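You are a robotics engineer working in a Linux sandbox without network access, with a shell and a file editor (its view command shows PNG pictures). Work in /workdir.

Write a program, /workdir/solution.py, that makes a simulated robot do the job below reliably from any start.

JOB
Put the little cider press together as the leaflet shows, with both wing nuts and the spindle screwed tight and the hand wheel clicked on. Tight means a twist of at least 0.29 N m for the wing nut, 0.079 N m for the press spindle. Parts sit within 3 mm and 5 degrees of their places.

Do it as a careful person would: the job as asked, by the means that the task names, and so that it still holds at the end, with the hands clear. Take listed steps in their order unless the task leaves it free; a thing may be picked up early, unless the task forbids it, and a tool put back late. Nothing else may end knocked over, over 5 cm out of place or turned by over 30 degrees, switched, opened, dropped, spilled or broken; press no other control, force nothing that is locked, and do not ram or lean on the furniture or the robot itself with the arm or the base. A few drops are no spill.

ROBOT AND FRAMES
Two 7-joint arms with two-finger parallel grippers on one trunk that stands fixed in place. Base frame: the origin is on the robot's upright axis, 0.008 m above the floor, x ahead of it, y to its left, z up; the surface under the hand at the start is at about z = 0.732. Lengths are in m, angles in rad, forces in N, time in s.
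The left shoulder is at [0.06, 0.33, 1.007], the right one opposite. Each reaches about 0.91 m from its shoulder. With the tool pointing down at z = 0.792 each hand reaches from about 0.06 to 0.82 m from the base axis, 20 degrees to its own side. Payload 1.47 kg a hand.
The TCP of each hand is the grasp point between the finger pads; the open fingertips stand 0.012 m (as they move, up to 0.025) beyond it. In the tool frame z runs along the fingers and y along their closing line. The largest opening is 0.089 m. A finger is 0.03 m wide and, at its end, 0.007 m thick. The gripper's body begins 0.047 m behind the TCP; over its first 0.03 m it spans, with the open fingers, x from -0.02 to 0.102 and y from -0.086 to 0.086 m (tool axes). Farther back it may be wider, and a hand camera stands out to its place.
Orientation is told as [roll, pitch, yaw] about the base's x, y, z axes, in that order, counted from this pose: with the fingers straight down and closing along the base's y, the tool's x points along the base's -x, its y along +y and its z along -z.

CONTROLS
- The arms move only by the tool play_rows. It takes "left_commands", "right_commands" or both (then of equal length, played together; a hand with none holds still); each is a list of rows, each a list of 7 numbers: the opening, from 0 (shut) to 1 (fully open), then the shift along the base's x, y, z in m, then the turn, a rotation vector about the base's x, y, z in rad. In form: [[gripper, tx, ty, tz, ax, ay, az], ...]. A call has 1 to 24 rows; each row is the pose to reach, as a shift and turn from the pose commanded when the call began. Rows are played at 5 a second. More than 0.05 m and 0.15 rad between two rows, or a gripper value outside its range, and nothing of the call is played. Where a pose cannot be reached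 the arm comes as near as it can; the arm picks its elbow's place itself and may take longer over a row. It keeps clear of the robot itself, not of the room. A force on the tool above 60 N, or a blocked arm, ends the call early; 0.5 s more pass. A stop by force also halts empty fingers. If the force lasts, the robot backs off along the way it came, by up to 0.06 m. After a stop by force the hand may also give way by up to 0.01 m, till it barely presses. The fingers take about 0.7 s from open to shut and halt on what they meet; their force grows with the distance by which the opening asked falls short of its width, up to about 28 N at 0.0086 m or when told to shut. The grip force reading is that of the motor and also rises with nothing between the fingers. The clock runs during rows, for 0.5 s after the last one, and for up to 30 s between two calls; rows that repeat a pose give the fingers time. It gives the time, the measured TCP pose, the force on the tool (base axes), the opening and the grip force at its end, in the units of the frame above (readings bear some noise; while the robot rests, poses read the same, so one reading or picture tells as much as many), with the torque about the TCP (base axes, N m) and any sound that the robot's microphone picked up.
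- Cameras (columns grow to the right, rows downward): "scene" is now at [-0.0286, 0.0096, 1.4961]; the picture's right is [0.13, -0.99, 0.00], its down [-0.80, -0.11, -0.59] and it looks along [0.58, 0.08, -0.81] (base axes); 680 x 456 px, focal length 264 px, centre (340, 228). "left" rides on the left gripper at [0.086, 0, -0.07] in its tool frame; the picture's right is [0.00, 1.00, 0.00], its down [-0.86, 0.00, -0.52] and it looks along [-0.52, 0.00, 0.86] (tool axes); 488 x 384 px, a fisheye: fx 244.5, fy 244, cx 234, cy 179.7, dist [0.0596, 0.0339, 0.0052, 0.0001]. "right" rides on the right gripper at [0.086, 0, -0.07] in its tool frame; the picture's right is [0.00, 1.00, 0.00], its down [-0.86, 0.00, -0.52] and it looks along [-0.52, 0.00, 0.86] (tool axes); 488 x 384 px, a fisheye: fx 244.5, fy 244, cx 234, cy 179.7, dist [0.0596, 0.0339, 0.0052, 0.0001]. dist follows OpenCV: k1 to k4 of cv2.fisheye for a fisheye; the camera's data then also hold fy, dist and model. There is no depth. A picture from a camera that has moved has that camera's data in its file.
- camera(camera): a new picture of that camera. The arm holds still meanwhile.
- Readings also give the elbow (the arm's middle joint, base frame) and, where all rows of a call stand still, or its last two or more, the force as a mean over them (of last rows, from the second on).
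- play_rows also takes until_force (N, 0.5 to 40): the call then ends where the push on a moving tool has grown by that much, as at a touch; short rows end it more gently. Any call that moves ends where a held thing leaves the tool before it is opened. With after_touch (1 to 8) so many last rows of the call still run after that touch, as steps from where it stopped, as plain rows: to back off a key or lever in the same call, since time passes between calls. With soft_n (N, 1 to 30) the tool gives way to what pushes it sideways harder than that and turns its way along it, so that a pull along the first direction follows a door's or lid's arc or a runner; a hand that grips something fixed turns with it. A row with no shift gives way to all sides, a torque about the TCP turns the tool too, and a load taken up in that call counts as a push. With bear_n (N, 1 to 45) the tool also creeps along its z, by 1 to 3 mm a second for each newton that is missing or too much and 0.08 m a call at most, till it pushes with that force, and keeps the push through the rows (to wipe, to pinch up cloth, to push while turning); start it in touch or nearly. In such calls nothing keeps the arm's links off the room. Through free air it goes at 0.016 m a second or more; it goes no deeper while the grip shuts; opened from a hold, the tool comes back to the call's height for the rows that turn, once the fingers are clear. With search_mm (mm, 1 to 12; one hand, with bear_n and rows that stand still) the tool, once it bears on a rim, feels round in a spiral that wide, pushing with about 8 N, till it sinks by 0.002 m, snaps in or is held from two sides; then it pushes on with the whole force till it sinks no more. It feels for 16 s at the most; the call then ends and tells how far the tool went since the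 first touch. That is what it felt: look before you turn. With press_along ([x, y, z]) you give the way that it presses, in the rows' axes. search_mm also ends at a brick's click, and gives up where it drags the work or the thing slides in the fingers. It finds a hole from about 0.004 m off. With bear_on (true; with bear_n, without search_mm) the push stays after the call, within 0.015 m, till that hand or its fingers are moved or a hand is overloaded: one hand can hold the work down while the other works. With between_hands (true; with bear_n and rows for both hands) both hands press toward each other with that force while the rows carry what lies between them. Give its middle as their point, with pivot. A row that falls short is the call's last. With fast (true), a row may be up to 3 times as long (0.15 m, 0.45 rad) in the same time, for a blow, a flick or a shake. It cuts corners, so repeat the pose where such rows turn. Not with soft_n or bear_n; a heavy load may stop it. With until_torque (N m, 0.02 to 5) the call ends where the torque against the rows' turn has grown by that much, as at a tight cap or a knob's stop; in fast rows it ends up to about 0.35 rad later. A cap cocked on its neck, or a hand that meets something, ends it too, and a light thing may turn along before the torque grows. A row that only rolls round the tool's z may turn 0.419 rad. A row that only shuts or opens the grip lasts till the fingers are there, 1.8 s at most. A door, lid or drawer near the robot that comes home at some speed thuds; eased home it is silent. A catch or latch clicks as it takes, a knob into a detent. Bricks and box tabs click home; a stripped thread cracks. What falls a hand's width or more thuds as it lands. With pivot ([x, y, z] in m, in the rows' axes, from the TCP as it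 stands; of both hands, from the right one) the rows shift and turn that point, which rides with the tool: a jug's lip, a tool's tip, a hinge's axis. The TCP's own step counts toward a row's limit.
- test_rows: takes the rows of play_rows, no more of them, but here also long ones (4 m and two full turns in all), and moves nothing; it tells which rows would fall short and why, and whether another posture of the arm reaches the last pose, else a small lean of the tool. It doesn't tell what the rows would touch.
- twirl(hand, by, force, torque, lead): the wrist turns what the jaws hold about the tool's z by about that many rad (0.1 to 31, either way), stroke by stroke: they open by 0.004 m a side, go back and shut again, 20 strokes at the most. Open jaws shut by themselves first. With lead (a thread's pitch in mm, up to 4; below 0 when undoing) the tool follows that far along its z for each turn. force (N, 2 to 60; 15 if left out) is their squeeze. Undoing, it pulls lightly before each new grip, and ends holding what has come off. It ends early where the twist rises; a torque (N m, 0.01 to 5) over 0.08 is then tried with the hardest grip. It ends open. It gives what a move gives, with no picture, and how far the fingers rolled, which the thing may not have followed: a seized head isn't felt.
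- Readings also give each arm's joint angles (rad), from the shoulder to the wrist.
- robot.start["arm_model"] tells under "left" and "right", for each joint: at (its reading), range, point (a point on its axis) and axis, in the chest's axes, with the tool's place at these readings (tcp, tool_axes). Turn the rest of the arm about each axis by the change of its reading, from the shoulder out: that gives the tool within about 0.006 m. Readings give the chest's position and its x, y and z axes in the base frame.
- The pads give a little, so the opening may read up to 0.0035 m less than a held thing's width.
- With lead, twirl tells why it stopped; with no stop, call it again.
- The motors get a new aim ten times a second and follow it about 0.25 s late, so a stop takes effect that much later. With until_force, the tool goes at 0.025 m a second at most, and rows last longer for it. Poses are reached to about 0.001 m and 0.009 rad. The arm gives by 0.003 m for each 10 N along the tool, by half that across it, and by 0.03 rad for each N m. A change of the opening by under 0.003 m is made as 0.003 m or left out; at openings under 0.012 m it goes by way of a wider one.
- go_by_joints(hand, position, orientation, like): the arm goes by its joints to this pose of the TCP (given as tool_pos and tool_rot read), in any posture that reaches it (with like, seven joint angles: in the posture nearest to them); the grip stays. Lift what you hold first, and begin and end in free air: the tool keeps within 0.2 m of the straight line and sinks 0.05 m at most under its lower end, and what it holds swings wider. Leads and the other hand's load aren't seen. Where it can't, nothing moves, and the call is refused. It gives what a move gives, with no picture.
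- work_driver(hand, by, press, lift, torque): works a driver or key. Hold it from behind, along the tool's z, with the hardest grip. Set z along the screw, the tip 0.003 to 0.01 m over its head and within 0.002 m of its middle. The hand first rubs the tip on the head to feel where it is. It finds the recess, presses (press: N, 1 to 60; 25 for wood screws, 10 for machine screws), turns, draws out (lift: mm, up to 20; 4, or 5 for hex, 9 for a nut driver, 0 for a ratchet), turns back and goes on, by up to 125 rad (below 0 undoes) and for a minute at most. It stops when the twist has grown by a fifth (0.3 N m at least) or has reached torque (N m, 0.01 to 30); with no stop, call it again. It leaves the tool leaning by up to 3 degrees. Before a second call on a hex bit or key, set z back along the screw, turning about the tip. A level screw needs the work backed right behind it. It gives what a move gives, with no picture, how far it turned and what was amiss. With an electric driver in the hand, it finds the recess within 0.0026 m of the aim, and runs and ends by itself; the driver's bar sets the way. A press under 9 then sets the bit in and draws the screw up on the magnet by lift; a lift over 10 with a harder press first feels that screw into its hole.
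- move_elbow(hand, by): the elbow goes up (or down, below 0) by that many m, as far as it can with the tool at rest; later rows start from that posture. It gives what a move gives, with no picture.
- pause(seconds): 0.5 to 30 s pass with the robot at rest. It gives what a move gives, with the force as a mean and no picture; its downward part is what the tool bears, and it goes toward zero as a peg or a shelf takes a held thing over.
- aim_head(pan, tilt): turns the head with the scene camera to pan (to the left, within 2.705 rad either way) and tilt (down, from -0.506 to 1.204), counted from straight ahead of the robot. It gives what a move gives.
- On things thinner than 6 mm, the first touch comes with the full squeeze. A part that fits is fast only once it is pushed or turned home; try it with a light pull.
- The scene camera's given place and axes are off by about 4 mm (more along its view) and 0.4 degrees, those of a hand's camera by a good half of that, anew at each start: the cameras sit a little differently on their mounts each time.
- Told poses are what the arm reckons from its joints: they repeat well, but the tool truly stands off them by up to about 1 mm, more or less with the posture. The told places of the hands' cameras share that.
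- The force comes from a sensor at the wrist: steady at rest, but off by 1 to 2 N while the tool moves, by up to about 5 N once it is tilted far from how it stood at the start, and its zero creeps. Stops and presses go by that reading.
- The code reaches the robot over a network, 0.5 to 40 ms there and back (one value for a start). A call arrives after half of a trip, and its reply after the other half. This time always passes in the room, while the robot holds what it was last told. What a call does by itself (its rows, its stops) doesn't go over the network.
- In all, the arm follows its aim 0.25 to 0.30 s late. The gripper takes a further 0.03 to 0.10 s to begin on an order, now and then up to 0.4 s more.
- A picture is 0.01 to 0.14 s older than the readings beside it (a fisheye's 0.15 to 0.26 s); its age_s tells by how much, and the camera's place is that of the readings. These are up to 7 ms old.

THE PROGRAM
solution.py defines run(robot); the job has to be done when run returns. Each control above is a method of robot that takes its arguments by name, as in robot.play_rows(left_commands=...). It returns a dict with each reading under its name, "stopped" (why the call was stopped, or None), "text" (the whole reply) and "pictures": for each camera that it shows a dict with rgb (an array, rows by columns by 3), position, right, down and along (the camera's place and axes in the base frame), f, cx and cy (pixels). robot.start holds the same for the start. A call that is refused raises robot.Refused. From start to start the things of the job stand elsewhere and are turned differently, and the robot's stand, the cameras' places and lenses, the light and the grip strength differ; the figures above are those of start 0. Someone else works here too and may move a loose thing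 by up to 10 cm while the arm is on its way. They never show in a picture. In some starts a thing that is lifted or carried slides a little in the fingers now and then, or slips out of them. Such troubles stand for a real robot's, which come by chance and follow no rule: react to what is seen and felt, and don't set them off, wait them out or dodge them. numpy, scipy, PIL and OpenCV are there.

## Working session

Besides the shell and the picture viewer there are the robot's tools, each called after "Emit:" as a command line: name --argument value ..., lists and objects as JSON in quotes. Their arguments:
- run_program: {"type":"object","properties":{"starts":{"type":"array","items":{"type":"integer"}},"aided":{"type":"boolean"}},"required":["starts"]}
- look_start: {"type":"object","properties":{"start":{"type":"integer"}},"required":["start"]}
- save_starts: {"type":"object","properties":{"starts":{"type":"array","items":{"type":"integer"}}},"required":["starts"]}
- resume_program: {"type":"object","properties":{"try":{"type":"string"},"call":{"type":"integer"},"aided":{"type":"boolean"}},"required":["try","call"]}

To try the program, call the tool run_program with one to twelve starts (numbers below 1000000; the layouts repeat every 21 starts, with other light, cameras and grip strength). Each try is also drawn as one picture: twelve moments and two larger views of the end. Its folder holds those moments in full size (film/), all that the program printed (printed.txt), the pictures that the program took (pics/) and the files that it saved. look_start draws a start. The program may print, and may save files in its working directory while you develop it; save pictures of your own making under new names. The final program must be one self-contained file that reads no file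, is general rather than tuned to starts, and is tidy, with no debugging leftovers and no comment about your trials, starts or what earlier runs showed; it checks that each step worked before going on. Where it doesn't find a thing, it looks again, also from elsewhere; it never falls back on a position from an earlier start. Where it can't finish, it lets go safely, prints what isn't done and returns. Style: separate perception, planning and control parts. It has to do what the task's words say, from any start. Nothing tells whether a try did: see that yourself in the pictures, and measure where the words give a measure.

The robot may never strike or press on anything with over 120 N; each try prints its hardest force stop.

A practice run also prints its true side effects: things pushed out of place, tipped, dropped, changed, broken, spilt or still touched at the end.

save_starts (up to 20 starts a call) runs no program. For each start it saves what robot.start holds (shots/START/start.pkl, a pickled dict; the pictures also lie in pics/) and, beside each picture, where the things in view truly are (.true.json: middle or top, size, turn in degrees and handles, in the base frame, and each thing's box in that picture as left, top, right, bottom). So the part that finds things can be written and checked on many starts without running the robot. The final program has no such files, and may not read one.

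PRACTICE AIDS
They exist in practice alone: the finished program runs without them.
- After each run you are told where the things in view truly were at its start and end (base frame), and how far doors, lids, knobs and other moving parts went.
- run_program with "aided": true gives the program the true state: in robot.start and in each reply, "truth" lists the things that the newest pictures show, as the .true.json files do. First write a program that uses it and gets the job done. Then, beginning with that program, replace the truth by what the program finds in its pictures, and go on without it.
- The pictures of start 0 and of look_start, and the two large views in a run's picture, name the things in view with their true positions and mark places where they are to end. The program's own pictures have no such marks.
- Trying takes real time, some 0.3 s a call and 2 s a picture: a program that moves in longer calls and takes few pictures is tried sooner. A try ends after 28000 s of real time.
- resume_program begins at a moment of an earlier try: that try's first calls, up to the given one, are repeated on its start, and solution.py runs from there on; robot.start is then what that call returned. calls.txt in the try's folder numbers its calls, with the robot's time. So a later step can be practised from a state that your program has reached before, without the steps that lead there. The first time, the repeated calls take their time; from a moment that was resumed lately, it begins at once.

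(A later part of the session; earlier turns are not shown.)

```bash
cd /workdir && cat src/60_kinematics.py src/62_routes.py src/64_layout.py src/66_grasps.py src/70_control.py
```

```text
# ======================================================================================
# Planning
# ======================================================================================

class Kinematics:
    """Foresees the joint angles of one arm, taking its elbow to stay above the line from shoulder to wrist."""

    def __init__(self, start, side):
        model = start["arm_model"][side]
        chest = pose(start["chest position"], np.array(start["chest axes"]).T)
        self.reference = np.array(model["at"])
        self.limits = np.array(model["range"])
        self.points = carry(chest, model["point"])
        self.axes = unit(np.array(model["axis"]) @ chest[:3, :3].T)
        self.tool = chest @ pose(model["tcp"], Rotation.from_matrix(np.array(model["tool_axes"]).T).as_matrix())
        self.shoulder = self.points[0]

    def _forward(self, angles):
        """Tool poses and joint axes (points and directions) for a list of postures."""
        frames = np.tile(np.eye(4), (len(angles), 1, 1))
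        points, axes = [], []
        for i in range(7):
            points.append(frames[:, :3, :3] @ self.points[i] + frames[:, :3, 3])
            axes.append(frames[:, :3, :3] @ self.axes[i])
            link = np.tile(np.eye(4), (len(angles), 1, 1))
            link[:, :3, :3] = Rotation.from_rotvec(np.outer(angles[:, i] - self.reference[i], self.axes[i])).as_matrix()
            link[:, :3, 3] = self.points[i] - link[:, :3, :3] @ self.points[i]
            frames = frames @ link
        return frames @ self.tool, np.stack(points, 1), np.stack(axes, 1)

    def postures(self, goals):
        """Joint angles for a list of tool poses, and by how many rad each stays clear of a limit or a stretch."""
        goals = np.asarray(goals)
        wrists = goals[:, :3, 3] - 0.24 * goals[:, :3, 2] - self.shoulder
        angles = np.tile([0.0, 0.1, 0.0, 1.7, 0.0, 1.2, 0.0], (len(goals), 1))
        angles[:, 0] = np.arctan2(wrists[:, 1], wrists[:, 0]) * np.sign(self.axes[0, 2])
        frames, _, axes = self._forward(angles)
        angles[:, 6] = np.arctan2(np.sum(np.cross(frames[:, :3, 0], goals[:, :3, 0]) * axes[:, 6], 1),
                                  np.sum(frames[:, :3, 0] * goals[:, :3, 0], 1))
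        joints = [0, 1, 3, 4, 5, 6]
        for _ in range(16):
            frames, points, axes = self._forward(angles)
            turns = Rotation.from_matrix(goals[:, :3, :3] @ frames[:, :3, :3].transpose(0, 2, 1)).as_rotvec()
            errors = np.hstack([goals[:, :3, 3] - frames[:, :3, 3], 0.3 * turns])
            if np.abs(errors).max() < 1e-4:
                break
            effects = np.concatenate([np.cross(axes, frames[:, None, :3, 3] - points), 0.3 * axes], 2)[:, joints]
            step = np.linalg.solve(effects @ effects.transpose(0, 2, 1) + 1e-4 * np.eye(6),
                                   effects @ errors[..., None])[..., 0]
            angles[:, joints] += step * np.minimum(1, 0.5 / np.maximum(np.abs(step).max(1, keepdims=True), 1e-9))
            angles[:, 3] = np.maximum(angles[:, 3], 0.45)
        angles[:, 6] = wrap(angles[:, 6])
        ease = np.min([(angles - self.limits[:, 0]).min(1) - 0.15, (self.limits[:, 1] - angles).min(1) - 0.15,
                       angles[:, 3] - 0.58, angles[:, 5] - 0.22, 2.1 - np.abs(angles[:, 4])], axis=0)
        return angles, np.where(np.abs(errors).max(1) < 1e-3, ease, -1.0)

    def ease(self, goals):
        return self.postures(goals)[1] if len(goals) else np.zeros(0)

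    def follows(self, path, roll):
        """Tells whether the arm, its last joint now at roll, can run through the poses within its limits."""
        angles, ease = self.postures(path)
        rolls = np.unwrap(angles[:, 6])
        rolls += 2 * PI * round((roll - rolls[0]) / (2 * PI))
        begins = np.argmax(ease > 0)
        return bool(begins < 10 and ease[begins:].min() > 0 and abs(rolls[-1]) < PI
                    and np.abs(np.diff(angles[begins:, :6], axis=0)).max(initial=0) < 0.8)

    def within_reach(self, frame):
        """The pose, drawn level toward or away from the shoulder as far as the arm needs it."""
        wrist = frame[:3, 3] - 0.24 * frame[:3, 2] - self.shoulder
        distance = math.hypot(*wrist[:2])
        wanted = np.clip(distance, 0.27, math.sqrt(max(0.69 ** 2 - wrist[2] ** 2, 0.09)))
        return moved(frame, bearing(heading(wrist)) * (wanted - distance))


class Relief:
    """A height map of the things on the table, to keep the hand and its load clear of them."""

    CELL, CORNER, SIZE = 1.5 * MM, np.array([0.1, -0.8]), (660, 1140)
    MARGINS = np.array([0, 1.5, 3, 4.5, 7.5, 12, 18]) * MM

    def __init__(self, table, placed):
        heights = np.full(self.SIZE, table, np.float32)
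        hulls = [carry(frame, hull) for shape, frame in placed for hull in shape.hulls]
        for hull in sorted(hulls, key=lambda points: points[:, 2].max()):
            cells = np.round((hull[:, :2] - self.CORNER) / self.CELL * 16).astype(np.int32)
            cv2.fillConvexPoly(heights, cv2.convexHull(cells[:, ::-1].copy()), float(hull[:, 2].max()), shift=4)
        kernels = itertools.cycle(cv2.getStructuringElement(kind, (3, 3)) for kind in (cv2.MORPH_RECT, cv2.MORPH_CROSS))
        layers = [heights]
        for steps in np.round(np.diff(self.MARGINS) / self.CELL).astype(int):
            for _ in range(steps):
                heights = cv2.dilate(heights, next(kernels))
            layers.append(heights)
        self.layers = np.array(layers).reshape(len(layers), -1)

    def room(self, poses, points, headroom=0.5 * MM):
        """For each pose the sideways gap between its points and all they don't clear; negative on a hit."""
        poses = np.asarray(poses, np.float32)
        places = points.astype(np.float32) @ poses[:, :3, :3].transpose(0, 2, 1) + poses[:, None, :3, 3]
        cells = np.clip(np.round((places[..., :2] - self.CORNER) / self.CELL).astype(int), 0, np.array(self.SIZE) - 1)
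        cells, heights = cells[..., 0] * self.SIZE[1] + cells[..., 1], places[..., 2] - headroom
        which, point = np.nonzero(heights < self.layers[-1][cells])
        passed = np.full(len(poses), len(self.MARGINS))
        np.minimum.at(passed, which, np.sum(heights[which, point] >= self.layers[:, cells[which, point]], axis=0))
        return np.concatenate([[-1.0], self.MARGINS])[passed]


@functools.lru_cache(maxsize=64)
def hand_points(opening):
    """Points all over the hand, in the tool frame; they lie closest on the fingers."""
    points = []
    for index, (low, high) in enumerate(hand_boxes(opening)):
        spacing = 6 * MM if index < 8 else 11 * MM if low[2] > -0.2 else 25 * MM
        axes = [np.linspace(a, b, math.ceil((b - a) / spacing) + 1) for a, b in zip(low, high)]
        grid = np.stack(np.meshgrid(*axes), -1).reshape(-1, 3)
        points.append(grid[np.sum((grid == low) | (grid == high), axis=1) >= 2 - (grid[:, 2] == high[2])])
    return np.vstack(points)


def straight(start, end, step=0.04, angle=0.13):
    """Poses along the straight way from start to end, without the start itself."""
    twist = difference(start, end)
    count = max(1, math.ceil(max(norm(twist[:3]) / step, norm(twist[3:]) / angle)))
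    return [nudged(start, twist * (i + 1) / count) for i in range(count)]


def tilt_and_yaw(frame):
    """Splits a tool's orientation into a level turn vector and the yaw that it has when hanging straight."""
    upright = aligned(frame, -Z)
    return difference(upright, frame)[3:], heading(-upright[:3, 0])


def sweep(start, end, spin):
    """Poses from start to end, without the start, on which the tool yaws by the given angle."""
    (tilt, yaw), (last_tilt, _) = tilt_and_yaw(start), tilt_and_yaw(end)
    way = end[:3, 3] - start[:3, 3]
    count = max(1, math.ceil(max(norm(way) / 0.035, math.hypot(spin, norm(last_tilt - tilt)) / 0.125)))
    return [nudged(tool_pose(start[:3, 3], yaw + spin * t), np.concatenate([way * t, tilt + (last_tilt - tilt) * t]))
            for t in np.arange(1, count + 1) / count]


def halved(path):
    """The poses with one more halfway between each two."""
    return [frame for start, end in zip(path, path[1:]) for frame in (nudged(start, difference(start, end) / 2), end)]


def plan_route(kinematics, relief, start, roll, goal, points):
    """A way up, across and down from start to goal on which the points keep well clear of everything."""
    spin = wrap(tilt_and_yaw(goal)[1] - tilt_and_yaw(start)[1])
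    for margin, headroom in ((18 * MM, 18 * MM), (7.5 * MM, 8 * MM)):
        for height in [None, *np.arange(max(start[2, 3], goal[2, 3]), 1.25, 0.02)]:
            first, last = (frame if height is None else raised(frame, height - frame[2, 3]) for frame in (start, goal))
            if relief.room([first, last], points, headroom).min() < margin - 0.1 * MM:
                continue
            rise = straight(start, first) + [first] * 2 if first[2, 3] > start[2, 3] + MM else []
            fall = [last] * 2 + straight(last, goal) if last[2, 3] > goal[2, 3] + MM else []
            for angle in (spin, spin - math.copysign(2 * PI, spin)):
                across = sweep(first, last, angle)
                across = [first] + [kinematics.within_reach(frame) for frame in across[:-1]] + [last]
                across = [frame for a, b in zip(across, across[1:]) for frame in straight(a, b, 0.045, 0.14)]
                path = rise + across + fall
                if (kinematics.follows([start] + path, roll)
                        and relief.room(halved([first] + across), points, headroom).min() >= margin - 0.1 * MM):
                    return path
    raise Trouble("no free way leads there")


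class Layout:
    """What is known of the table: the pan, the parts mounted on it, and everything else."""

    def __init__(self):
        self.table = 0.742
        self.pan = None
        self.mounted = []
        self.things = []

    def named(self, name):
        return [thing for thing in self.things if thing.name == name]

    def press(self):
        """The shape of the pan with all that is mounted on it."""
        shape = Shape().join(PAN)
        for part in self.mounted:
            shape.join(part.shape, part.frame, edges=part.name not in ("nut", "plate"))
        return shape

    def relief(self, without=(), press=True):
        placed = [(thing.shape, thing.frame) for thing in self.things if thing not in without]
        if self.pan is not None and press:
            placed.append((self.press(), self.pan))
        return Relief(self.table, placed)


class Grasp:
    """A way to take a part: the tool's pose, the width between the pads, and the openings before and after."""

    def __init__(self, tool, width, opening, cost=0.0, release=None):
        self.tool, self.width, self.opening, self.cost = tool, width, opening, cost
        self.release = release or opening


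def pinch(point, yaw, lean, width, drop, offset=0.0):
    """The tool pose at which the pads close on the point, their lowest corner drop below it."""
    sin, cos = abs(math.sin(lean)), math.cos(lean)
    inset = min(0.015, 1.5 * drop / (cos + 1.5 * sin))
    depth = (drop - inset * sin) / cos
    return tool_pose(point, yaw, lean) @ shift(np.sign(lean) * (0.015 - inset) + offset, 0, depth - fingertip(width))


AROUND = np.arange(24) * PI / 12


def round_grasps(frame, height, width, drops, leans):
    return [Grasp(frame @ pinch((0, 0, height), yaw, lean, width, drop), width, width + 0.018,
                  abs(lean) + 100 * (drops[0] - drop))
            for yaw in AROUND for lean in leans for drop in drops]


def stave_grasps(frame):
    return [Grasp(frame @ pinch((0, 0, 0.092), yaw, lean, STAVE_THICKNESS, 0.014, offset), STAVE_THICKNESS, 0.024,
                  0.8 * abs(lean) + 30 * abs(offset), release=0.016)
            for yaw in (PI / 2, -PI / 2) for lean in (-0.2, -0.1, 0, 0.1, 0.2, 0.3, 0.4)
            for offset in np.array([-12, -8, -4, -2, 0, 2, 4, 8, 12]) * MM]


def hoop_grasps(frame):
    return [Grasp(frame @ around @ pinch((0.0685, 0, 0.016), yaw, 0, 0.016, 0.008), 0.016, 0.034, release=0.026)
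            for around in turns(12) for yaw in (PI / 2, -PI / 2)]


def beam_grasps(frame):
    return [Grasp(frame @ pinch((0, 0, 0.012), yaw, lean, BEAM_WIDTH, drop), BEAM_WIDTH, opening,
                  2 * abs(lean) + 100 * (0.0105 - drop) + 20 * (0.048 - opening))
            for yaw in (0, PI) for lean in (0, 0.15, 0.3) for drop in (0.0105, 0.007) for opening in (0.048, 0.038)]


def lying_grasps(point, direction, width, drops, openings):
    """Grasps of a lying part, the fingers closing level and square to the direction."""
    return [Grasp(pinch(point, heading(direction) + side, lean, width, drop, offset), width, opening,
                  0.5 * abs(lean) + 100 * (drops[0] - drop) + 50 * abs(offset) + 40 * (openings[0] - opening))
            for side in (0, PI) for lean in (-0.45, -0.3, -0.15, 0, 0.15, 0.3, 0.45, 0.6, 0.75, 0.9)
            for drop in drops for opening in openings for offset in ((0, -8 * MM, 8 * MM) if lean == 0 else (0,))]


def grasps(thing, to_mount=True):
    """All ways to take a part; a few more will do if it is only to be laid elsewhere."""
    frame = thing.frame
    if thing.name == "plate":
        return round_grasps(frame, 0.014, 0.016, [0.007], [0, 0.25])
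    if thing.name == "ram":
        return round_grasps(frame, 0.105, 0.025, [0.018], [0, 0.2, 0.4])
    if thing.name == "wheel":
        return round_grasps(frame, 0.011, 2 * WHEEL_RADIUS, [0.0095, 0.006], [0, 0.25, 0.5, 0.7])
    if thing.name == "spindle":
        return lying_grasps(carry(frame, (0, 0, 0.008)), frame[:3, 2], 0.0288, [0.0125, 0.009, 0.005], [0.046, 0.038])
    if thing.name == "nut":
        across = np.cross(frame[:3, 0], Z)
        found = lying_grasps(carry(frame, (0, 0, 0.016)), across, NUT_SPAN, [0.0078, 0.005], [0.06, 0.054])
        if not to_mount:
            found += lying_grasps(carry(frame, (0, 0, 0.0116)), frame[:3, 0], 0.0232, [0.0078, 0.005], [0.038, 0.031])
        return found
    return {"stave": stave_grasps, "hoop": hoop_grasps, "beam": beam_grasps}[thing.name](frame)


HOVER = 0.04


def load_points(opening, shape=None, hold=None):
    """Points all over the hand and what it holds, in the tool frame."""
    points = hand_points(round(opening, 3))
    return points if shape is None else np.vstack([points, carry(hold, np.vstack([shape.points, *shape.hulls]))])


def grasp_room(relief, tools, openings):
    """The gap that the hand leaves at each tool pose, with the opening that belongs to it."""
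    room = np.zeros(len(tools))
    for opening in set(openings):
        chosen = np.array(openings) == opening
        room[chosen] = relief.room(np.array(tools)[chosen], load_points(opening))
    return room


def rate(room, ease):
    """How good a tool pose is that leaves the given gap and lets the arm work with the given ease."""
    return np.where((room >= 0) & (ease > 0), 1.5 * np.sqrt(np.clip(room / 0.0075, 0, 1)) + 2 * np.minimum(ease, 0.45), -99)


class Transfer:
    """A plan to take a part with one grasp and to bring it to one place."""

    def __init__(self, thing, grasp, place, score):
        self.thing, self.grasp, self.place, self.score = thing, grasp, place, score


def rate_grasps(layout, kinematics, thing, options):
    tools = [grasp.tool for grasp in options]
    room = np.minimum(grasp_room(layout.relief(), tools, [grasp.opening for grasp in options]),
                      grasp_room(layout.relief([thing]), tools, [grasp.width for grasp in options]))
    ease = np.minimum(kinematics.ease(tools), kinematics.ease([raised(tool, HOVER + 0.02) for tool in tools]))
    return rate(room, ease) - [grasp.cost for grasp in options]


def rate_places(relief, kinematics, tools, openings, depth):
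    ease = np.minimum(kinematics.ease(tools), kinematics.ease([raised(tool, depth + 0.03) for tool in tools]))
    room = np.full(len(tools), -1.0)
    if np.any(ease > 0):
        room[ease > 0] = grasp_room(relief, np.array(tools)[ease > 0], list(np.array(openings)[ease > 0]))
    return rate(room, ease)


def plan_transfer(layout, kinematics, thing, places, depth, to_mount=True):
    """The best way for an arm to bring the part to one of the places, lowering it by depth, or None."""
    options = grasps(thing, to_mount)
    scores = rate_grasps(layout, kinematics, thing, options)
    pairs = [(options[i], place, scores[i]) for i in np.argsort(-scores)[:70] if scores[i] > -9 for place in places]
    if not pairs:
        return None
    relief = layout.relief([thing])
    tools = [place @ inverse(thing.frame) @ grasp.tool for grasp, place, _ in pairs]
    totals = rate_places(relief, kinematics, tools, [grasp.release for grasp, _, _ in pairs], depth)
    totals += [score for _, _, score in pairs]
    for i in np.argsort(-totals)[:12]:
        grasp, place, _ = pairs[i]
        if totals[i] < -9:
            break
        start = raised(grasp.tool, HOVER)
        points = load_points(grasp.width, thing.shape, inverse(grasp.tool) @ thing.frame)
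        try:
            plan_route(kinematics, relief, start, kinematics.postures([start])[0][0, 6], raised(tools[i], depth + 0.01), points)
        except Trouble:
            continue
        return Transfer(thing, grasp, place, totals[i])
    return None


def spare_places(layout, thing, side, keep_clear=None):
    """Free places near an arm where the part can lie as it does now."""
    sign, radius = (1 if side == "left" else -1), np.linalg.norm(thing.shape.points[:, :2], axis=1).max()
    level = raised(flat(thing.position), layout.table + thing.kind.rest[2, 3] - thing.position[2])
    spots = [shift(x, sign * y, layout.table) for x in np.arange(0.36, 0.66, 0.03) for y in np.arange(0.12, 0.52, 0.03)]
    spots.sort(key=lambda spot: norm(spot[:2, 3] - (0.47, sign * 0.33)))
    places, relief = [], layout.relief([thing])
    for border in (0.05, 0.03, 0.012):
        for spot, around in itertools.product(spots, turns(8)):
            place = spot @ around @ thing.kind.rest
            outline = np.vstack(thing.shape.hulls)
            outline = carry(place, outline) * (1, 1, 0) + (0, 0, layout.table + 3 * MM)
            points = np.vstack([outline + border * bearing(angle) for angle in AROUND[::3]] + [outline, outline.mean(0)])
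            if (relief.room([np.eye(4)], points)[0] > 0 and outline[:, 0].min() > 0.3
                    and (keep_clear is None or keep_clear(points))):
                places.append(place)
            if len(places) >= 24:
                return places
    return places


def viewpoints(layout, kinematics, target, distance, count):
    """Tool poses from which the hand's camera sees the target well, each from another side."""
    sight = carry(turn(Y, -0.42), Z * distance) + (0.086, 0, -0.07)
    options = [tool_pose(target, yaw, lean) @ pose(-sight * (1, 1, 1) - Z * extra)
               for yaw in AROUND for lean in (0.0, 0.2, 0.4, 0.6, 0.8) for extra in (0, 0.04, 0.08, 0.14)]
    options = np.array(options)
    eyes = options[:, :3, :3] @ (0.086, 0, -0.07) + options[:, :3, 3] - target
    scores = rate(layout.relief().room(options, load_points(FULL_OPENING), 0.02) - 0.011, kinematics.ease(options))
    scores += 2 * unit(eyes)[:, 2] - 3 * np.linalg.norm(eyes, axis=1) / distance
    chosen = []
    for _ in range(count):
        best = int(np.argmax(scores))
        if scores[best] < -50:
            break
        chosen.append(options[best])
        scores -= 1.5 * np.exp(-np.sum((unit(eyes) - unit(eyes[best])) ** 2, 1) / 0.45 ** 2)
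        scores -= 0.5 * np.exp(-np.sum((options[:, :3, 1] - options[best, :3, 1]) ** 2, 1))
    return chosen


# ======================================================================================
# Control
# ======================================================================================

class Arm:
    """One arm with its hand and camera."""

    def __init__(self, robot, side, readings):
        self.robot, self.side, self.readings = robot, side, readings
        self.kinematics = Kinematics(robot.start, side)
        self.asked = self.opening
        self.correction = np.eye(4)
        self.settled = False

    def _reading(self, name):
        return self.readings[f"{self.side}_{name}"]

    @property
    def pose(self):
        axes = Rotation.from_euler("xyz", self._reading("tool_rot")).as_matrix() @ np.diag([-1.0, 1.0, -1.0])
        return pose(self._reading("tool_pos"), axes)

    @property
    def opening(self):
        return self._reading("grip_width")

    @property
    def roll(self):
        return self._reading("joint angles")[6]

    @property
    def force(self):
        return np.array(self._reading("wrist_force"))

    @property
    def torque(self):
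        return np.array(self._reading("torque"))

    def call(self, control, **arguments):
        try:
            reply = getattr(self.robot, control)(**arguments)
        except self.robot.Refused as refusal:
            raise Trouble(f"{control} was refused: {refusal}") from refusal
        self.readings.update({name: value for name, value in reply.items() if name != "pictures"})
        return reply

    def play(self, poses, **options):
        """Runs through the poses and returns the last reply; a stop ends the run early."""
        grip = float(np.clip(self.asked / FULL_OPENING, 0, 1))
        reference = self.pose
        for first in range(0, len(poses), 24):
            chunk = poses[first:first + 24]
            rows = [[grip, *map(float, difference(reference, goal))] for goal in chunk]
            reply = self.call("play_rows", **{f"{self.side}_commands": rows}, **options)
            reference = chunk[-1]
            if reply["stopped"]:
                break
        self.settled = len(poses) > 1 and np.allclose(poses[-1], poses[-2]) and not reply["stopped"]
        return reply

    def move(self, goal, step=0.04, angle=0.13, **options):
        return self.play(straight(self.pose, goal, step, angle), **options)

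    def rest(self, rows=2, **options):
        return self.play([self.pose] * rows, **options)

    def grip(self, opening):
        """Asks for an opening, waits for the fingers and returns the opening that they reached."""
        self.asked = opening
        self.rest(4)
        return self.opening

    def settle_at(self, goal, point=(0, 0, 0)):
        """Closes in on the goal until the given point of the tool is there as exactly as the arm allows."""
        for _ in range(4):
            self.play(straight(self.pose, goal, 0.02) + [goal])
            if (norm(carry(self.pose, point) - carry(goal, point)) < 0.3 * MM
                    and norm(difference(self.pose, goal)[3:]) < 0.005):
                break

    def look(self):
        if not self.settled:
            self.rest(2)
        picture = self.call("camera", camera=self.side)["pictures"][self.side]
        return View(picture, self.correction, self.pose, self.opening)
```

```bash
cd /workdir && for f in dev/build.py dev/lib.py dev/dbg.py dev/e0.py dev/e1.py dev/e2.py dev/e3.py dev/e3b.py dev/e3c.py dev/e4.py dev/e5.py tmp/t1.py; do echo "### $f"; cat $f; done
```

```text
### dev/build.py
import glob,sys
def source(): return ''.join(open(f).read() for f in sorted(glob.glob('/workdir/src/*.py'))).rstrip('\n')+'\n'
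if __name__=='__main__':
    s=source()
    for f in sys.argv[1:]: s+='\n\n'+open(f).read()
    open('/workdir/solution.py','w').write(s)
    compile(s,'solution.py','exec')
### dev/lib.py
import sys,pickle,glob,os,json,time; sys.path.insert(0,'/workdir/dev')
import build
open('/workdir/tmp/sol_mod.py','w').write(build.source()); sys.path.insert(0,'/workdir/tmp')
from sol_mod import *
from rect import tile
np.set_printoptions(precision=2,suppress=True,linewidth=170)
def rpy_pose(p,r): return pose(p,Rotation.from_euler('xyz',r).as_matrix()@np.diag([-1.,1,-1]))
NOM=pose((0.086,0,-0.07),np.array([[0,1,0],[-.8566,0,-.516],[-.516,0,.8566]]).T)
def load(f,corr=np.eye(4),opening=None):
    d=pickle.load(open(f,'rb')); r=d.get('read',{}); tool=None; op=None; h=None
    if d.get('model')=='fisheye':
        if 'left_tool_pos' in r:
            h='left' if norm(d['position']-np.array(r['left_tool_pos']))<.13 and abs(norm(d['position']-np.array(r['left_tool_pos']))-.111)<abs(norm(d['position']-np.array(r['right_tool_pos']))-.111) else 'right'
            tool=rpy_pose(r[h+'_tool_pos'],r[h+'_tool_rot']); op=r[h+'_grip_width']
        else:
            tool=View(d).frame@inverse(NOM); op=0.0888
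    v=View(d,corr,tool,op if opening is None else opening); v.d=d; v.hand=h; return v
def draw(v,shape,frame,sc=3,pad=12,gam=.65,box=None,extra=()):
    P=shape.seen_from(carry(inverse(frame),v.eye)); ok=~shape.hides(P,carry(inverse(frame),v.eye)); W=carry(frame,P); ok&=v.shows(W)
    uv=v.project(W[ok])
    H,Wd=v.rgb.shape[:2]
    if box is None: box=[int(max(0,uv[:,0].min()-pad)),int(max(0,uv[:,1].min()-pad)),int(min(Wd,uv[:,0].max()+pad)),int(min(H,uv[:,1].max()+pad))] if len(uv) else [0,0,Wd,H]
    im=(255*(v.d['rgb'][box[1]:box[3],box[0]:box[2],::-1]/255.)**gam).astype(np.uint8)
    if sc>20: sc=sc/max(im.shape[:2])
    im=cv2.resize(im,None,fx=sc,fy=sc,interpolation=cv2.INTER_CUBIC)
    for p in (uv-box[:2]+.5)*sc-.5: cv2.circle(im,(int(round(p[0]*8)),int(round(p[1]*8))),7,(0,255,0),-1,cv2.LINE_AA,3)
    return im
def bundle(views,model,x0,sig,reaches=(6,4,3,2,2,1.5,1.5),hand=True):
    """model(x)-> (shape, [frame per view], [camera correction per view]); same sample count for all x"""
    x=np.array(x0,float); sig=np.array(sig,float); free=np.nonzero(sig>0)[0]
    def pts(x):
        sh,fr,co=model(x); out=[]
        for i,(v,f,c) in enumerate(zip(views,fr,co)):
            s=sh[i] if isinstance(sh,list) else sh
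            cf=v.frame@c; e=carry(inverse(f),cf[:3,3]); P=s.seen_from(e); out.append((s,f,cf,e,P,v.project(carry(f,P),cf)))
        return out
    for reach in reaches:
        base=pts(x); obs=[]
        for v,(s,f,cf,e,P,uv) in zip(views,base):
            old=v.frame; v.frame=cf; W=carry(f,P); ok=~s.hides(P,e)
            t=v.tool
            if not hand: v.tool=None
            ok&=v.shows(W); v.tool=t
            obs.append((ok,*v.edges_near(W[ok],s.tangents[ok]@f[:3,:3].T,reach)) if ok.any() else (ok,np.zeros((0,2)),np.zeros((0,2)),np.zeros(0))); v.frame=old
        def res(b): return np.concatenate([np.sum((o[1]-bb[5][o[0]])*o[2],1) for o,bb in zip(obs,b)])
        r=res(base); w=np.concatenate([o[3] for o in obs]); J=np.zeros((len(r),len(free)))
        for k,j in enumerate(free):
            y=x.copy(); y[j]+=1e-5; J[:,k]=(r-res(pts(y)))/1e-5
        d=np.zeros(len(free))
        for it in range(6):
            e=r-J@d; ww=w/(1+(e/max(.4,reach/5))**2)*.5
            H=J.T@(J*ww[:,None])+np.diag(1/sig[free]**2); d=np.linalg.solve(H,J.T@(ww*r)-(x-x0)[free]/sig[free]**2)
        x[free]+=d
    e=r-J@d; sd=np.zeros(len(x)); sd[free]=np.sqrt(np.diag(np.linalg.inv(H)))
    return x,sd,(np.mean(w*(abs(e)<1)),np.sqrt(np.average(np.minimum(e*e,1),weights=w)))
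def tw(x): return nudged(np.eye(4),np.asarray(x))
def truth(v,name): return [t for t in v.d['truth'] if t['name']==name]
def true_pan(v):
    t=truth(v,'press pan')[0]; a=np.radians(t['yaw']); return flat(np.array([*t['centre'][:2],t['foot_top_z'][0]])+0.0115*bearing(a+PI/2),a)

def mount_fix(vs):
    m=np.mean([inverse(u.tool)@u.frame for u in vs],0); m=pose(m[:3,3],Rotation.from_matrix(m[:3,:3]).as_matrix())
    for v in vs: v.tool=v.frame@inverse(m)
_C={}
def corr(st,hn):
    f='/workdir/tmp/corr.pkl'
    if not _C and os.path.exists(f): _C.update(pickle.load(open(f,'rb')))
    if (st,hn) not in _C:
        vs=[load(f'/workdir/runs/007_start{st}/{hn}{n}.pkl') for n in range(6)]; mount_fix(vs)
        _C[st,hn]=calibrate(vs[2:],true_pan(vs[0]))[0]; pickle.dump(_C,open(f,'wb'))
    return _C[st,hn]
def sv(st,n): return load(f'/workdir/runs/007_start{st}/{n}.pkl',corr(st,n[0]) if n!='scene' else np.eye(4))
def rays(v,uv):
    from cam import Cam
    c=Cam(v.d); c.p=v.eye; c.R=v.frame[:3,:3]; return c
def lv(f):
    d=pickle.load(open(f,'rb')); v=View(d['picture'],d['correction'],d['tool'],d['opening']); v.d=d['picture']; return v
def true_rack(v):
    s=truth(v,'oak stave'); P=np.array([t['centre'] for t in s]); assert len(P)==12
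    c=P.mean(0); u=np.linalg.svd(P[:,:2]-c[:2])[2][0]; return flat([c[0],c[1],c[2]-.06],heading(u))
### dev/dbg.py
import pickle as _pk
np.set_printoptions(precision=2, suppress=True, linewidth=170)
_call, _look = Arm.call, Arm.look
_count = [0]
def _dbg_call(self, control, **a):
    r = _call(self, control, **a); _count[0] += 1
    notes = [l for l in r["text"].split("\n") if l.split(":")[0] not in r and "joints allow" not in l and l != "taken" and "as much as was asked" not in l]
    for l in notes: print(f"   #{_count[0]} {self.side[0]} !", l[:330])
    return r
def _dbg_look(self):
    v = _look(self)
    _pk.dump(dict(frame=v.frame, tool=v.tool, opening=v.opening, picture=v.picture, correction=self.correction), open(f"v{_count[0]:04d}{self.side[0]}.pkl", "wb"))
    return v
_init = View.__init__
def _dbg_init(self, picture, *a, **k):
    _init(self, picture, *a, **k); self.picture = picture
View.__init__ = _dbg_init
Arm.call, Arm.look = _dbg_call, _dbg_look
def say(a, tag=""):
    print(f"#{_count[0]}", tag, "p", a.pose[:3, 3] * 1000, "F", a.force, "T", a.torque, "w %.1f" % (a.opening * 1000), "gf", a._reading("grip_force"))
def show(tag, f):
    fr = getattr(f, "frame", f)
    print(tag, fr[:3, 3] * 1000, "x", (fr[:3, 0] * 1000).round(), "z", (fr[:3, 2] * 1000).round(), "" if fr is f else "sup %.2f n %d" % (f.support, f.count))
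### dev/e0.py
CORR0=np.array([[.999993,.002497,.002647,.000395],[-.002505,.999992,.003197,-.000332],[-.002639,-.003203,.999991,.001621],[0,0,0,1]])
PAN0=flat([.58111,.10076,.732],heading([.078273,-.996932]))
PANB=Shape().join(PAN).solid(polygon(.125,16),0,.046)
THINGS={'pan':(PANB,PAN0),'ram':(RAM,flat([.634,-.101,.732])),'board':(BOARD,flat([.661,-.208,.732]))}
def arm(robot,side):
    st=dict(robot.start)
    if 'arm_model' not in st:
        s0=_pk.load(open('/workdir/shots/0/start.pkl','rb')); robot.start={**s0,**st}
    if side+'_tool_pos' not in st: st.update(robot.pause(seconds=.5))
    a=Arm(robot,side,st)
    a.correction=CORR0 if side=='right' else CORRL
    if a._reading('grip_force')>5: a.asked=0
    return a
def go(a,goal,load=None):
    pts=hand_points(round(a.opening,3))
    if load: pts=np.vstack([pts,carry(load[1],load[0].points)])
    a.play(plan_route(a.kinematics,Relief(.732,THINGS.values()),a.pose,a.roll,goal,pts))
def lying(p,yaw,pitch=0): return flat(p,yaw)@turn(Y,PI/2-pitch)@turn(Z,PI/2)
def tipgrip(frame,point,yaw,lean,width,D):
    d=e=D/(np.cos(lean)+abs(np.sin(lean))); T=tool_pose(carry(frame,point),yaw,lean)
    return T@shift(np.sign(lean)*(.015-e),0,-(fingertip(width)-d))
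def back(f,d): return f@shift(0,0,-d)
def best_place(R,hold,targets,w):
    goals=np.array([t@inverse(hold) for t in targets]); a,ok=R.kinematics.postures(goals); a2,ok2=R.kinematics.postures([raised(g,.05) for g in goals])
    room=Relief(.732,THINGS.values()).room(goals,hand_points(w)); sc=np.where(ok&ok2&(room>=0),np.minimum(room,.012)*100+np.minimum(a[:,5],1)+np.minimum(a[:,3],1.5)-.3*abs(a[:,4])-np.maximum(abs(a[:,6])-2,0),-9)
    i=sc.argmax(); print('options',(sc>-9).sum(),a[i],room[i]); return goals[i]
def pick(R,g,w,thing,shape):
    R.grip(w); go(R,raised(g,.04)); R.move(raised(g,.01)); R.settle_at(g); R.grip(0); say(R,'gripped'); hold=inverse(R.pose)@thing
    R.move(raised(g,.07)); return hold
def curve(R,n,step):
    P=R.pose; yaw=tilt_and_yaw(P)[1]; out=[]
    for k in range(n):
        r=R.play([nudged(R.pose,np.r_[0,0,0,0,0,-step])]*2); out.append((round(float(wrap(yaw-tilt_and_yaw(R.pose)[1])),2),round(float(R.torque[2]),2),round(R.opening*1000,1)))
    print(out)
CORRL=np.array([[0.999995, 0.000918, 0.003123, 0.000968], [-0.000916, 0.999999, -0.00059, 0.001996], [-0.003124, 0.000588, 0.999995, -0.001265], [0.0, 0.0, 0.0, 1.0]])
### dev/e1.py
def run(robot):
    R=arm(robot,'right')
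    yaw=np.arctan2(-.51,.86)-PI
    go(R,tool_pose([.3825,-.214,.85],yaw)); v=R.look()
    b=fit_pose([v],BEAM,flat([.3825,-.214,.732],yaw),[.005,.005,.002,0,0,.05]); show('beam',b)
    yaw=heading(b.frame[:3,0]); R.grip(.05)
    g=tool_pose(b.frame[:3,3]+[0,0,.027],yaw); R.move(raised(g,.02)); R.settle_at(g); R.grip(0); say(R,'gripped'); hold=inverse(R.pose)@b.frame
    R.move(raised(g,.1)); v=R.look(); say(R,'lifted')
    go(R,raised(PAN0@shift(0,0,SHOULDER)@inverse(hold),.05),(BEAM,hold)); v=R.look()
    hid=Shape().join(PAN).join(BEAM,inverse(PAN0)@v.tool@hold,False)
    p=fit_pose([v],hid,PAN0,[.003,.003,.002,0,0,.03]); show('pan',p)
    f=fit_pose([v],BEAM,v.tool@hold,[.003,.001,.001,.01,.03,.01]); show('in hand',f); show(' exp',v.tool@hold); hold=inverse(v.tool)@f.frame
    goal=p.frame@shift(0,0,SHOULDER)@inverse(hold)
    R.settle_at(raised(goal,.036)); say(R,'above'); R.look()
    r=R.move(raised(goal,-.004),step=.002,until_force=6); say(R,'down'); print((R.pose[2,3]-goal[2,3])*1000)
    R.look(); R.grip(.05); R.move(raised(R.pose,.05)); v=R.look()
    f=fit_pose([v],BEAM,p.frame@shift(0,0,SHOULDER),[.003,.003,.003,.03,.03,.03]); show('beam',f)
    R.grip(.089)
    n=lying([.748,-.231,.7405],np.radians(57),0)
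    go(R,tool_pose([.70,-.231,.83],PI,.3)); v=R.look()
    f=fit_pose([v],NUT,n,[.004,.002,.004,.2,.2,.2]); show('nut',f)
    go(R,tool_pose([.72,-.28,.83],PI+1.,.3)); v2=R.look()
    f=fit_pose([v,v2],NUT,f.frame,[.004,.002,.004,.2,.2,.2]); show('nut',f); print(f.frame.round(5).tolist())
### dev/e2.py
def run(robot):
    R=arm(robot,'right'); THINGS['beam']=(BEAM,PAN0@shift(0,0,SHOULDER))
    n=np.array([[-0.81181, 0.01503, 0.58372, 0.74439], [0.583, -0.0352, 0.81171, -0.23133], [0.03275, 0.99927, 0.01981, 0.74108], [0.0, 0.0, 0.0, 1.0]])
    n=lying(n[:3,3],heading(n[:3,2]))
    R.grip(.058); g=tipgrip(n,(0,0,.0143),heading(n[:3,2])+PI,.3,.046,.0075)
    go(R,raised(g,.04)); R.move(raised(g,.01)); R.settle_at(g); say(R,'at'); R.grip(0); say(R,'gripped'); hold=inverse(R.pose)@n
    R.move(raised(g,.06)); v=R.look(); f=fit_pose([v],NUT,v.tool@hold,[.002,.002,.002,.2,.03,.03]); show('exp',v.tool@hold); show('fit',f)
    m=lying([.45,-.33,.741],PI/2); p=m@inverse(hold)
    go(R,raised(p,.03),(NUT,hold)); R.move(raised(p,.003)); R.move(raised(p,-.002),step=.002,until_force=2); say(R,'down'); R.grip(.058); R.move(raised(p,.05)); v=R.look()
    f=fit_pose([v],NUT,m,[.004,.001,.004,.2,.2,.2]); show('lying',f); n=lying(f.frame[:3,3],heading(f.frame[:3,2]))
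    g=tipgrip(n,(0,0,.0143),heading(n[:3,2]),np.radians(58),.046,.0075); print(R.kinematics.postures([g]))
    go(R,raised(g,.04)); R.move(raised(g,.01)); R.settle_at(g); say(R,'at'); R.grip(0); say(R,'gripped'); hold=inverse(R.pose)@n
    R.move(raised(g,.06)); v=R.look(); f=fit_pose([v],NUT,v.tool@hold,[.002,.002,.002,.2,.03,.03]); show('exp',v.tool@hold); show('fit',f)
    m=flat([.45,-.33,.732],heading(n[:3,0])); p=m@inverse(hold); print(R.kinematics.postures([p]))
    go(R,raised(p,.04),(NUT,hold)); R.move(raised(p,.008)); R.look(); R.move(raised(p,-.002),step=.002,until_force=2); say(R,'down'); print((R.pose[2,3]-p[2,3])*1000)
    R.grip(.058); R.move(raised(p,.05)); v=R.look(); f=fit_pose([v],NUT,m,[.004,.004,.001,.1,.1,.2]); show('standing',f)
    go(R,tool_pose(f.frame[:3,3]+[0,0,.08],heading(f.frame[:3,0])+PI/2*0)); v2=R.look();  f=fit_pose([v,v2],NUT,f.frame,[.004,.004,.001,.1,.1,.2]); show('standing',f)
### dev/e3.py
def run(robot):
    R=arm(robot,'right'); THINGS['beam']=(BEAM,PAN0@shift(0,0,SHOULDER))
    n=flat([.45245,-.330,.732],heading([-956,-294]))
    R.grip(.035); g=tool_pose(n[:3,3]+[0,0,.0025+fingertip(.018)],heading(n[:3,0]))
    go(R,raised(g,.04)); R.settle_at(g); R.grip(0); say(R,'gripped'); hold=inverse(R.pose)@n
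    R.move(raised(g,.06)); v=R.look(); f=fit_pose([v],NUT,v.tool@hold,[.002,.0005,.001,.02,.05,.05]); show('exp',v.tool@hold); show('fit',f)
    S=flat(carry(PAN0,(POST_OFFSET,0,POST_TOP)),PI+.5); goal=S@inverse(hold)
    go(R,raised(goal,.05),(NUT,hold)); v=R.look()
    top=Shape().join(BEAM,shift(0,0,SHOULDER))
    for x in (-1,1): top.cylinder(.004,.197,.21,x*POST_OFFSET,foot=False)
    top.join(NUT,inverse(PAN0)@v.tool@hold,False)
    p=fit_pose([v],top,PAN0,[.002,.002,.0005,0,0,.01]); show('top',p)
    f=fit_pose([v],NUT,v.tool@hold,[.002,.0005,.001,.02,.05,.05]); show('exp',v.tool@hold); show('fit',f)
    R.settle_at(raised(goal,.006)); say(R,'above'); R.look()
    R.move(raised(goal,-.02),step=.002,until_force=3); say(R,'down'); print((R.pose[2,3]-goal[2,3])*1000); R.rest(4); say(R); R.look()
### dev/e3b.py
def run(robot):
    R=arm(robot,'right'); THINGS['beam']=(BEAM,PAN0@shift(0,0,SHOULDER))
    n=flat([.45245,-.330,.732],heading([-956,-294]))
    R.grip(.035); g=tool_pose(n[:3,3]+[0,0,.0025+fingertip(.018)],heading(n[:3,0]))
    R.look(); go(R,raised(g,.04)); R.look(); R.settle_at(g); say(R); R.look()
    for w in (.026,.021,.017,0): R.grip(w); say(R,'gripped'); R.look()
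### dev/e3c.py
def stand(robot):
    R=arm(robot,'right'); THINGS['beam']=(BEAM,PAN0@shift(0,0,SHOULDER))
    n=np.array([[-0.81181, 0.01503, 0.58372, 0.74439], [0.583, -0.0352, 0.81171, -0.23133], [0.03275, 0.99927, 0.01981, 0.74108], [0.0, 0.0, 0.0, 1.0]])
    n=lying(n[:3,3],heading(n[:3,2]))
    R.grip(.058); g=tipgrip(n,(0,0,.0143),heading(n[:3,2])+PI,.3,.046,.0075)
    go(R,raised(g,.04)); R.move(raised(g,.01)); R.settle_at(g); say(R,'at'); R.grip(0); say(R,'gripped'); hold=inverse(R.pose)@n
    R.move(raised(g,.06)); v=R.look(); f=fit_pose([v],NUT,v.tool@hold,[.002,.002,.002,.2,.03,.03]); show('exp',v.tool@hold); show('fit',f)
    m=lying([.45,-.33,.741],PI/2); p=m@inverse(hold)
    go(R,raised(p,.03),(NUT,hold)); R.move(raised(p,.003)); R.move(raised(p,-.002),step=.002,until_force=2); say(R,'down'); R.grip(.058); R.move(raised(p,.05)); v=R.look()
    f=fit_pose([v],NUT,m,[.004,.001,.004,.2,.2,.2]); show('lying',f); n=lying(f.frame[:3,3],heading(f.frame[:3,2]))
    g=tipgrip(n,(0,0,.0143),heading(n[:3,2]),np.radians(58),.046,.0075); print(R.kinematics.postures([g]))
    go(R,raised(g,.04)); R.move(raised(g,.01)); R.settle_at(g); say(R,'at'); R.grip(0); say(R,'gripped'); hold=inverse(R.pose)@n
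    R.move(raised(g,.06)); v=R.look(); f=fit_pose([v],NUT,v.tool@hold,[.002,.002,.002,.2,.03,.03]); show('exp',v.tool@hold); show('fit',f)
    m=flat([.45,-.33,.732],heading(n[:3,0])); p=m@inverse(hold); print(R.kinematics.postures([p]))
    go(R,raised(p,.04),(NUT,hold)); R.move(raised(p,.008)); R.look(); R.move(raised(p,-.002),step=.002,until_force=2); say(R,'down'); print((R.pose[2,3]-p[2,3])*1000)
    R.grip(.058); R.move(raised(p,.05)); v=R.look(); f=fit_pose([v],NUT,m,[.004,.004,.001,.1,.1,.2]); show('standing',f)
    go(R,tool_pose(f.frame[:3,3]+[0,0,.08],heading(f.frame[:3,0])+PI/2*0)); v2=R.look();  f=fit_pose([v,v2],NUT,f.frame,[.004,.004,.001,.1,.1,.2]); show('standing',f)
    return R,f.frame
def run(robot):
    R,n=stand(robot)
    n=flat([*n[:2,3],.732],heading(n[:3,0]))
    R.grip(.035); g=tool_pose(n[:3,3]+[0,0,.0025+fingertip(.018)],heading(n[:3,0]))
    go(R,raised(g,.04)); R.settle_at(g); R.grip(0); say(R,'gripped'); hold=inverse(R.pose)@n
    R.move(raised(g,.06)); v=R.look(); f=fit_pose([v],NUT,v.tool@hold,[.002,.0005,.001,.02,.05,.05]); show('exp',v.tool@hold); show('fit',f)
    S=flat(carry(PAN0,(POST_OFFSET,0,POST_TOP)),PI+.5); goal=S@inverse(hold)
    go(R,raised(goal,.05),(NUT,hold)); v=R.look()
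    top=Shape().join(BEAM,shift(0,0,SHOULDER))
    for x in (-1,1): top.cylinder(.004,.197,.21,x*POST_OFFSET,foot=False)
    top.join(NUT,inverse(PAN0)@v.tool@hold,False)
    p=fit_pose([v],top,PAN0,[.002,.002,.0005,0,0,.01]); show('top',p)
    f=fit_pose([v],NUT,v.tool@hold,[.002,.0005,.001,.02,.05,.05]); show('exp',v.tool@hold); show('fit',f)
    R.settle_at(raised(goal,.006)); say(R,'above'); R.look()
    R.move(raised(goal,-.02),step=.002,until_force=3); say(R,'down'); print((R.pose[2,3]-goal[2,3])*1000); R.rest(4); say(R); R.look()
    z0=R.pose[2,3]; R.move(raised(R.pose,-.006),step=.002,until_force=10); say(R,'push'); print((R.pose[2,3]-goal[2,3])*1000)
    R.grip(.058); R.look(); g=R.pose; R.move(raised(g,.03)); v=R.look(); f=fit_pose([v],NUT,g@hold,[.002,.002,.004,.1,.1,.1]); show('exp',g@hold); show('free',f)
    R.settle_at(g); R.grip(0)
    for k in range(8):
        P=R.pose; yaw=tilt_and_yaw(P)[1]
        if k==0:
            R.grip(.058); s=1 if R.roll<0 else 0; print('roll',R.roll)
            if R.roll>-.2: R.play([tool_pose(P[:3,3],yaw+PI*t) for t in np.arange(1,9)/8]); yaw+=PI; print('roll',R.roll)
            R.grip(0)
        r=R.play([tool_pose(P[:3,3],yaw-PI*t) for t in np.arange(1,9)/8],bear_n=3,until_torque=.35); say(R,'stroke'); print('  dz',(R.pose[2,3]-goal[2,3])*1000,R.roll,r['stopped'])
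        if r['stopped']: break
        R.grip(.058); P=R.pose; R.play([tool_pose(P[:3,3],yaw-PI+PI*t) for t in np.arange(1,9)/8]); R.grip(0)
    R.grip(.058); R.move(raised(R.pose,.03)); R.look()
### dev/e4.py
def run(robot):
    R=arm(robot,'right'); THINGS['beam']=(BEAM,PAN0@shift(0,0,SHOULDER))
    s=lying([.431,-.0935,.7458],-.22)
    go(R,tool_pose([.431,-.0935,.82],-.22+PI)); v=R.look(); f=fit_pose([v],SPINDLE,s,[.004,.001,.004,.1,.2,0],(10,8,6,4,3,2,1.5)); show('spindle',f); s=f.frame
    g=tipgrip(s,(0,0,.008),heading(s[:3,2])+PI,0.,.0276,.012); hold=pick(R,g,.045,s,SPINDLE)
    goal=best_place(R,hold,[PAN0@shift(0,0,.197+.031)@turn(Z,a) for a in np.arange(24)*PI/12],.045)
    go(R,raised(goal,.02),(SPINDLE,hold)); v=R.look()
    f=fit_pose([v],SPINDLE,v.tool@hold,[.001,.001,.001,.03,.03,0]); show('exp',v.tool@hold); show('fit',f)
    R.settle_at(raised(goal,.005)); R.move(raised(goal,-.03),step=.002,until_force=4); say(R,'down'); print((R.pose[2,3]-goal[2,3])*1000); s=R.pose@hold
    R.grip(.045); R.move(raised(R.pose,.05)); R.look()
    go(R,tool_pose(s[:3,3]+[0,0,.06],-2.0)); v=R.look(); f=fit_pose([v],SPINDLE,aligned(s,Z),[.001,.001,.006,.05,.05,0]); show('spindle',f)
    g=tool_pose(f.frame[:3,3]+[0,0,.003+fingertip(.0276)],-2.0); R.settle_at(g); R.grip(0); say(R,'regrip')
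    for k in range(3):
        r=R.call('twirl',hand='right',by=25,force=20,torque=.12,lead=4); say(R,'twirl')
    R.grip(.045); R.move(raised(R.pose,.04)); v=R.look();  f=fit_pose([v],SPINDLE,PAN0@shift(0,0,.197),[.001,.001,.006,.05,.05,0]); show('spindle',f)
    sp=f.frame; g=tool_pose(sp[:3,3]+[0,0,.003+fingertip(.0276)],-2.0); R.settle_at(g); R.grip(0); curve(R,6,.04); R.grip(.045); R.move(raised(R.pose,.04))
    w=flat([.712,-.365,.732]); R.grip(.075); go(R,tool_pose([.70,-.365,.80],PI)); v=R.look(); f=fit_pose([v],WHEEL,w,[.004,.004,.0005,0,0,0]); show('wheel',f); w=f.frame
    g=tool_pose(w[:3,3]+[0,0,.003+fingertip(.055)],PI); hold=pick(R,g,.075,w,WHEEL)
    goal=flat(sp[:3,3]+[0,0,PEG_TOP],.6)@inverse(hold); go(R,raised(goal,.02),(WHEEL,hold)); R.look(); R.settle_at(raised(goal,.004))
    for F in (3,8,15,25,38):
        r=R.move(raised(goal,-.03),step=.002,until_force=F); say(R,'down %d'%F); print((R.pose[2,3]-goal[2,3])*1000); R.move(raised(R.pose,max(R.force[2],0)*.0003))
    R.grip(.075); R.move(raised(R.pose,.03)); v=R.look(); f=fit_pose([v],WHEEL,sp@shift(0,0,.016),[.001,.001,.006,.03,.03,0]); show('wheel',f)
### dev/e5.py
def pan_look(L,pan,extra=()):
    vs=[]
    for yaw in (PI-.5,PI-2.):
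        go(L,tool_pose(pan[:3,3]+[0,0,.27],yaw,.2)); vs.append(L.look())
    f=fit_pose(vs,PAN,pan,[.006,.006,.0005,0,0,.06],(12,9,6,4,3,2,1.5)); show('pan',f); THINGS['pan']=(PANB,f.frame); return f.frame
def down(L,goal,F,tag,over=.004):
    L.move(raised(goal,-over),step=.002,until_force=F); print(tag,'dz %.1f'%((L.pose[2,3]-goal[2,3])*1000),'dxy',(L.pose[:2,3]-goal[:2,3])*1000,'F',L.force)
def run(robot):
    R=arm(robot,'right'); L=arm(robot,'left'); L.readings=R.readings
    tr=robot.start['truth']; st=[flat([*t['centre'][:2],.742],np.radians(-95)) for t in tr if t['name']=='oak stave']
    for i,s in enumerate(st): THINGS[i]=(STAVE,s)
    go(R,tool_pose([.3,-.55,1.05],PI-.7))
    L.grip(0); g=tool_pose(PAN0[:3,3]+[-.02,0,.06],PI); go(L,raised(g,.2)); L.move(g); L.move(moved(g,[-.105,0,0]),step=.01); say(L,'drag'); L.move(moved(L.pose,[.012,0,0])); L.move(raised(L.pose,.2))
    pan=pan_look(L,moved(PAN0,[-.085,0,0]))
    p=flat([.441,.566,.732]); L.grip(.035); g=tool_pose(p[:3,3]+[0,0,.008+fingertip(.016)],PI+.5); hold=pick(L,g,.035,p,PLATE)
    goal=pan@shift(0,0,PAN_FLOOR); goal=flat(goal[:3,3],-1.)@inverse(hold); go(L,raised(goal,.05),(PLATE,hold)); L.settle_at(raised(goal,.02)); down(L,goal,4,'plate'); L.grip(.03); L.move(raised(L.pose,.05)); L.look()
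    for n,k in enumerate([0,11,5,6,1,10,4,7,2,9,3,8]):
        slot=pan@SLOTS[k]; best=None; pts=hand_points(.018)
        for i in [i for i in THINGS if isinstance(i,int)]:
            s=THINGS[i][1]; rel=Relief(.732,[v for kk,v in THINGS.items() if kk!=i]); c=[]
            for lean in (0,.15,.3,-.15):
                for off in (0,-.007,.007,-.013,.013):
                    g=tool_pose(s[:3,3]+[0,0,.08],heading(s[:3,0])-PI/2,lean)@shift(off,0,-fingertip(.01)); hold=inverse(g)@s
                    for fl in (0,PI): c.append((g,slot@turn(Z,fl)@inverse(hold),abs(lean)*.01+abs(off)*.2))
            G=np.array([x[0] for x in c]); P=np.array([x[1] for x in c]); K=L.kinematics
            ok=K.reaches(G)&K.reaches([raised(g,.04) for g in G])&K.reaches(P)
            sc=np.where(ok,np.minimum(np.minimum(rel.room(G,pts),rel.room(P,pts)),.0075)-[x[2] for x in c]+.02*s[0,3],-9); j=sc.argmax()
            if best is None or sc[j]>best[0]: best=(sc[j],i,*c[j])
        _,i,g,goal,cost=best; s=THINGS.pop(i)[1]; L.grip(.024); THINGS['t']=(STAVE,s); go(L,raised(g,.04)); del THINGS['t']; v=L.look()
        f=fit_pose([v],STAVE,s,[.002,.002,.0005,0,0,.02],(4,3,2,1.5)); g=f.frame@inverse(s)@g; s=f.frame
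        L.settle_at(g); L.grip(0); hold=inverse(L.pose)@s; w=L.opening; L.move(raised(g,.04))
        tgt=goal@hold; tgt=slot@turn(Z,0 if tgt[:3,0]@slot[:3,0]>0 else PI); goal=tgt@inverse(hold)
        go(L,raised(goal,.03),(STAVE,hold)); v=L.look(); f2=fit_pose([v],STAVE,v.tool@hold,[.0005,.001,.001,.02,.005,.01],(4,3,2,1.5))
        print(k,'sc %.1f'%((best[0]-.02*s[0,3])*1000),'w',w,'sup %.2f %.2f'%(f.support,f2.support),difference(v.tool@hold,f2.frame)*1000,end=' ')
        L.settle_at(raised(goal,.021),hold[:3,3]); down(L,goal,5,'')
        if L.pose[2,3]-goal[2,3]>.002: down(L,goal,15,'   again')
        L.grip(.018); L.move(raised(L.pose,.04)); THINGS['s%d'%k]=(STAVE,slot)
    pan=pan_look(L,pan)
### tmp/t1.py
import sys; sys.path.insert(0,'/workdir/dev')
from lib import *
from multiprocessing import Pool
def one(st):
    cv2.setNumThreads(1)
    vs=[sv(st,n) for n in ('r0','r1','r2','r3','l0','l1','l2')]; tz=true_pan(vs[0])[2,3]
    t=time.time(); o=Overview(vs,(.18,-.62),(1.0,.8),.002); out=''; placed=[]; res={}
    for k in KINDS.values():
        rel=Relief(tz,placed); vac=lambda p: rel.room([pose((*p[:2],tz+.012))],np.zeros((1,3)))[0]>=0
        n=2 if k.name=='nut' else 1
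        s=search(o,k,tz,vac,n); out+=' %s %s |'%(k.name[:3],' '.join('%d/%d'%(100*(x.score-x.support),100*x.support) for x in s[:n+1]))
        for f in s[:n]: placed.append((k.shape,f.frame)); res.setdefault(k.name,[]).append(f.frame)
    return '%d %s %.1f'%(st,out,time.time()-t),res
with Pool(2) as p: R=p.map(one,range(12))
for r in R: print(r[0])
pickle.dump([r[1] for r in R],open('tmp/found.pkl','wb'))
```

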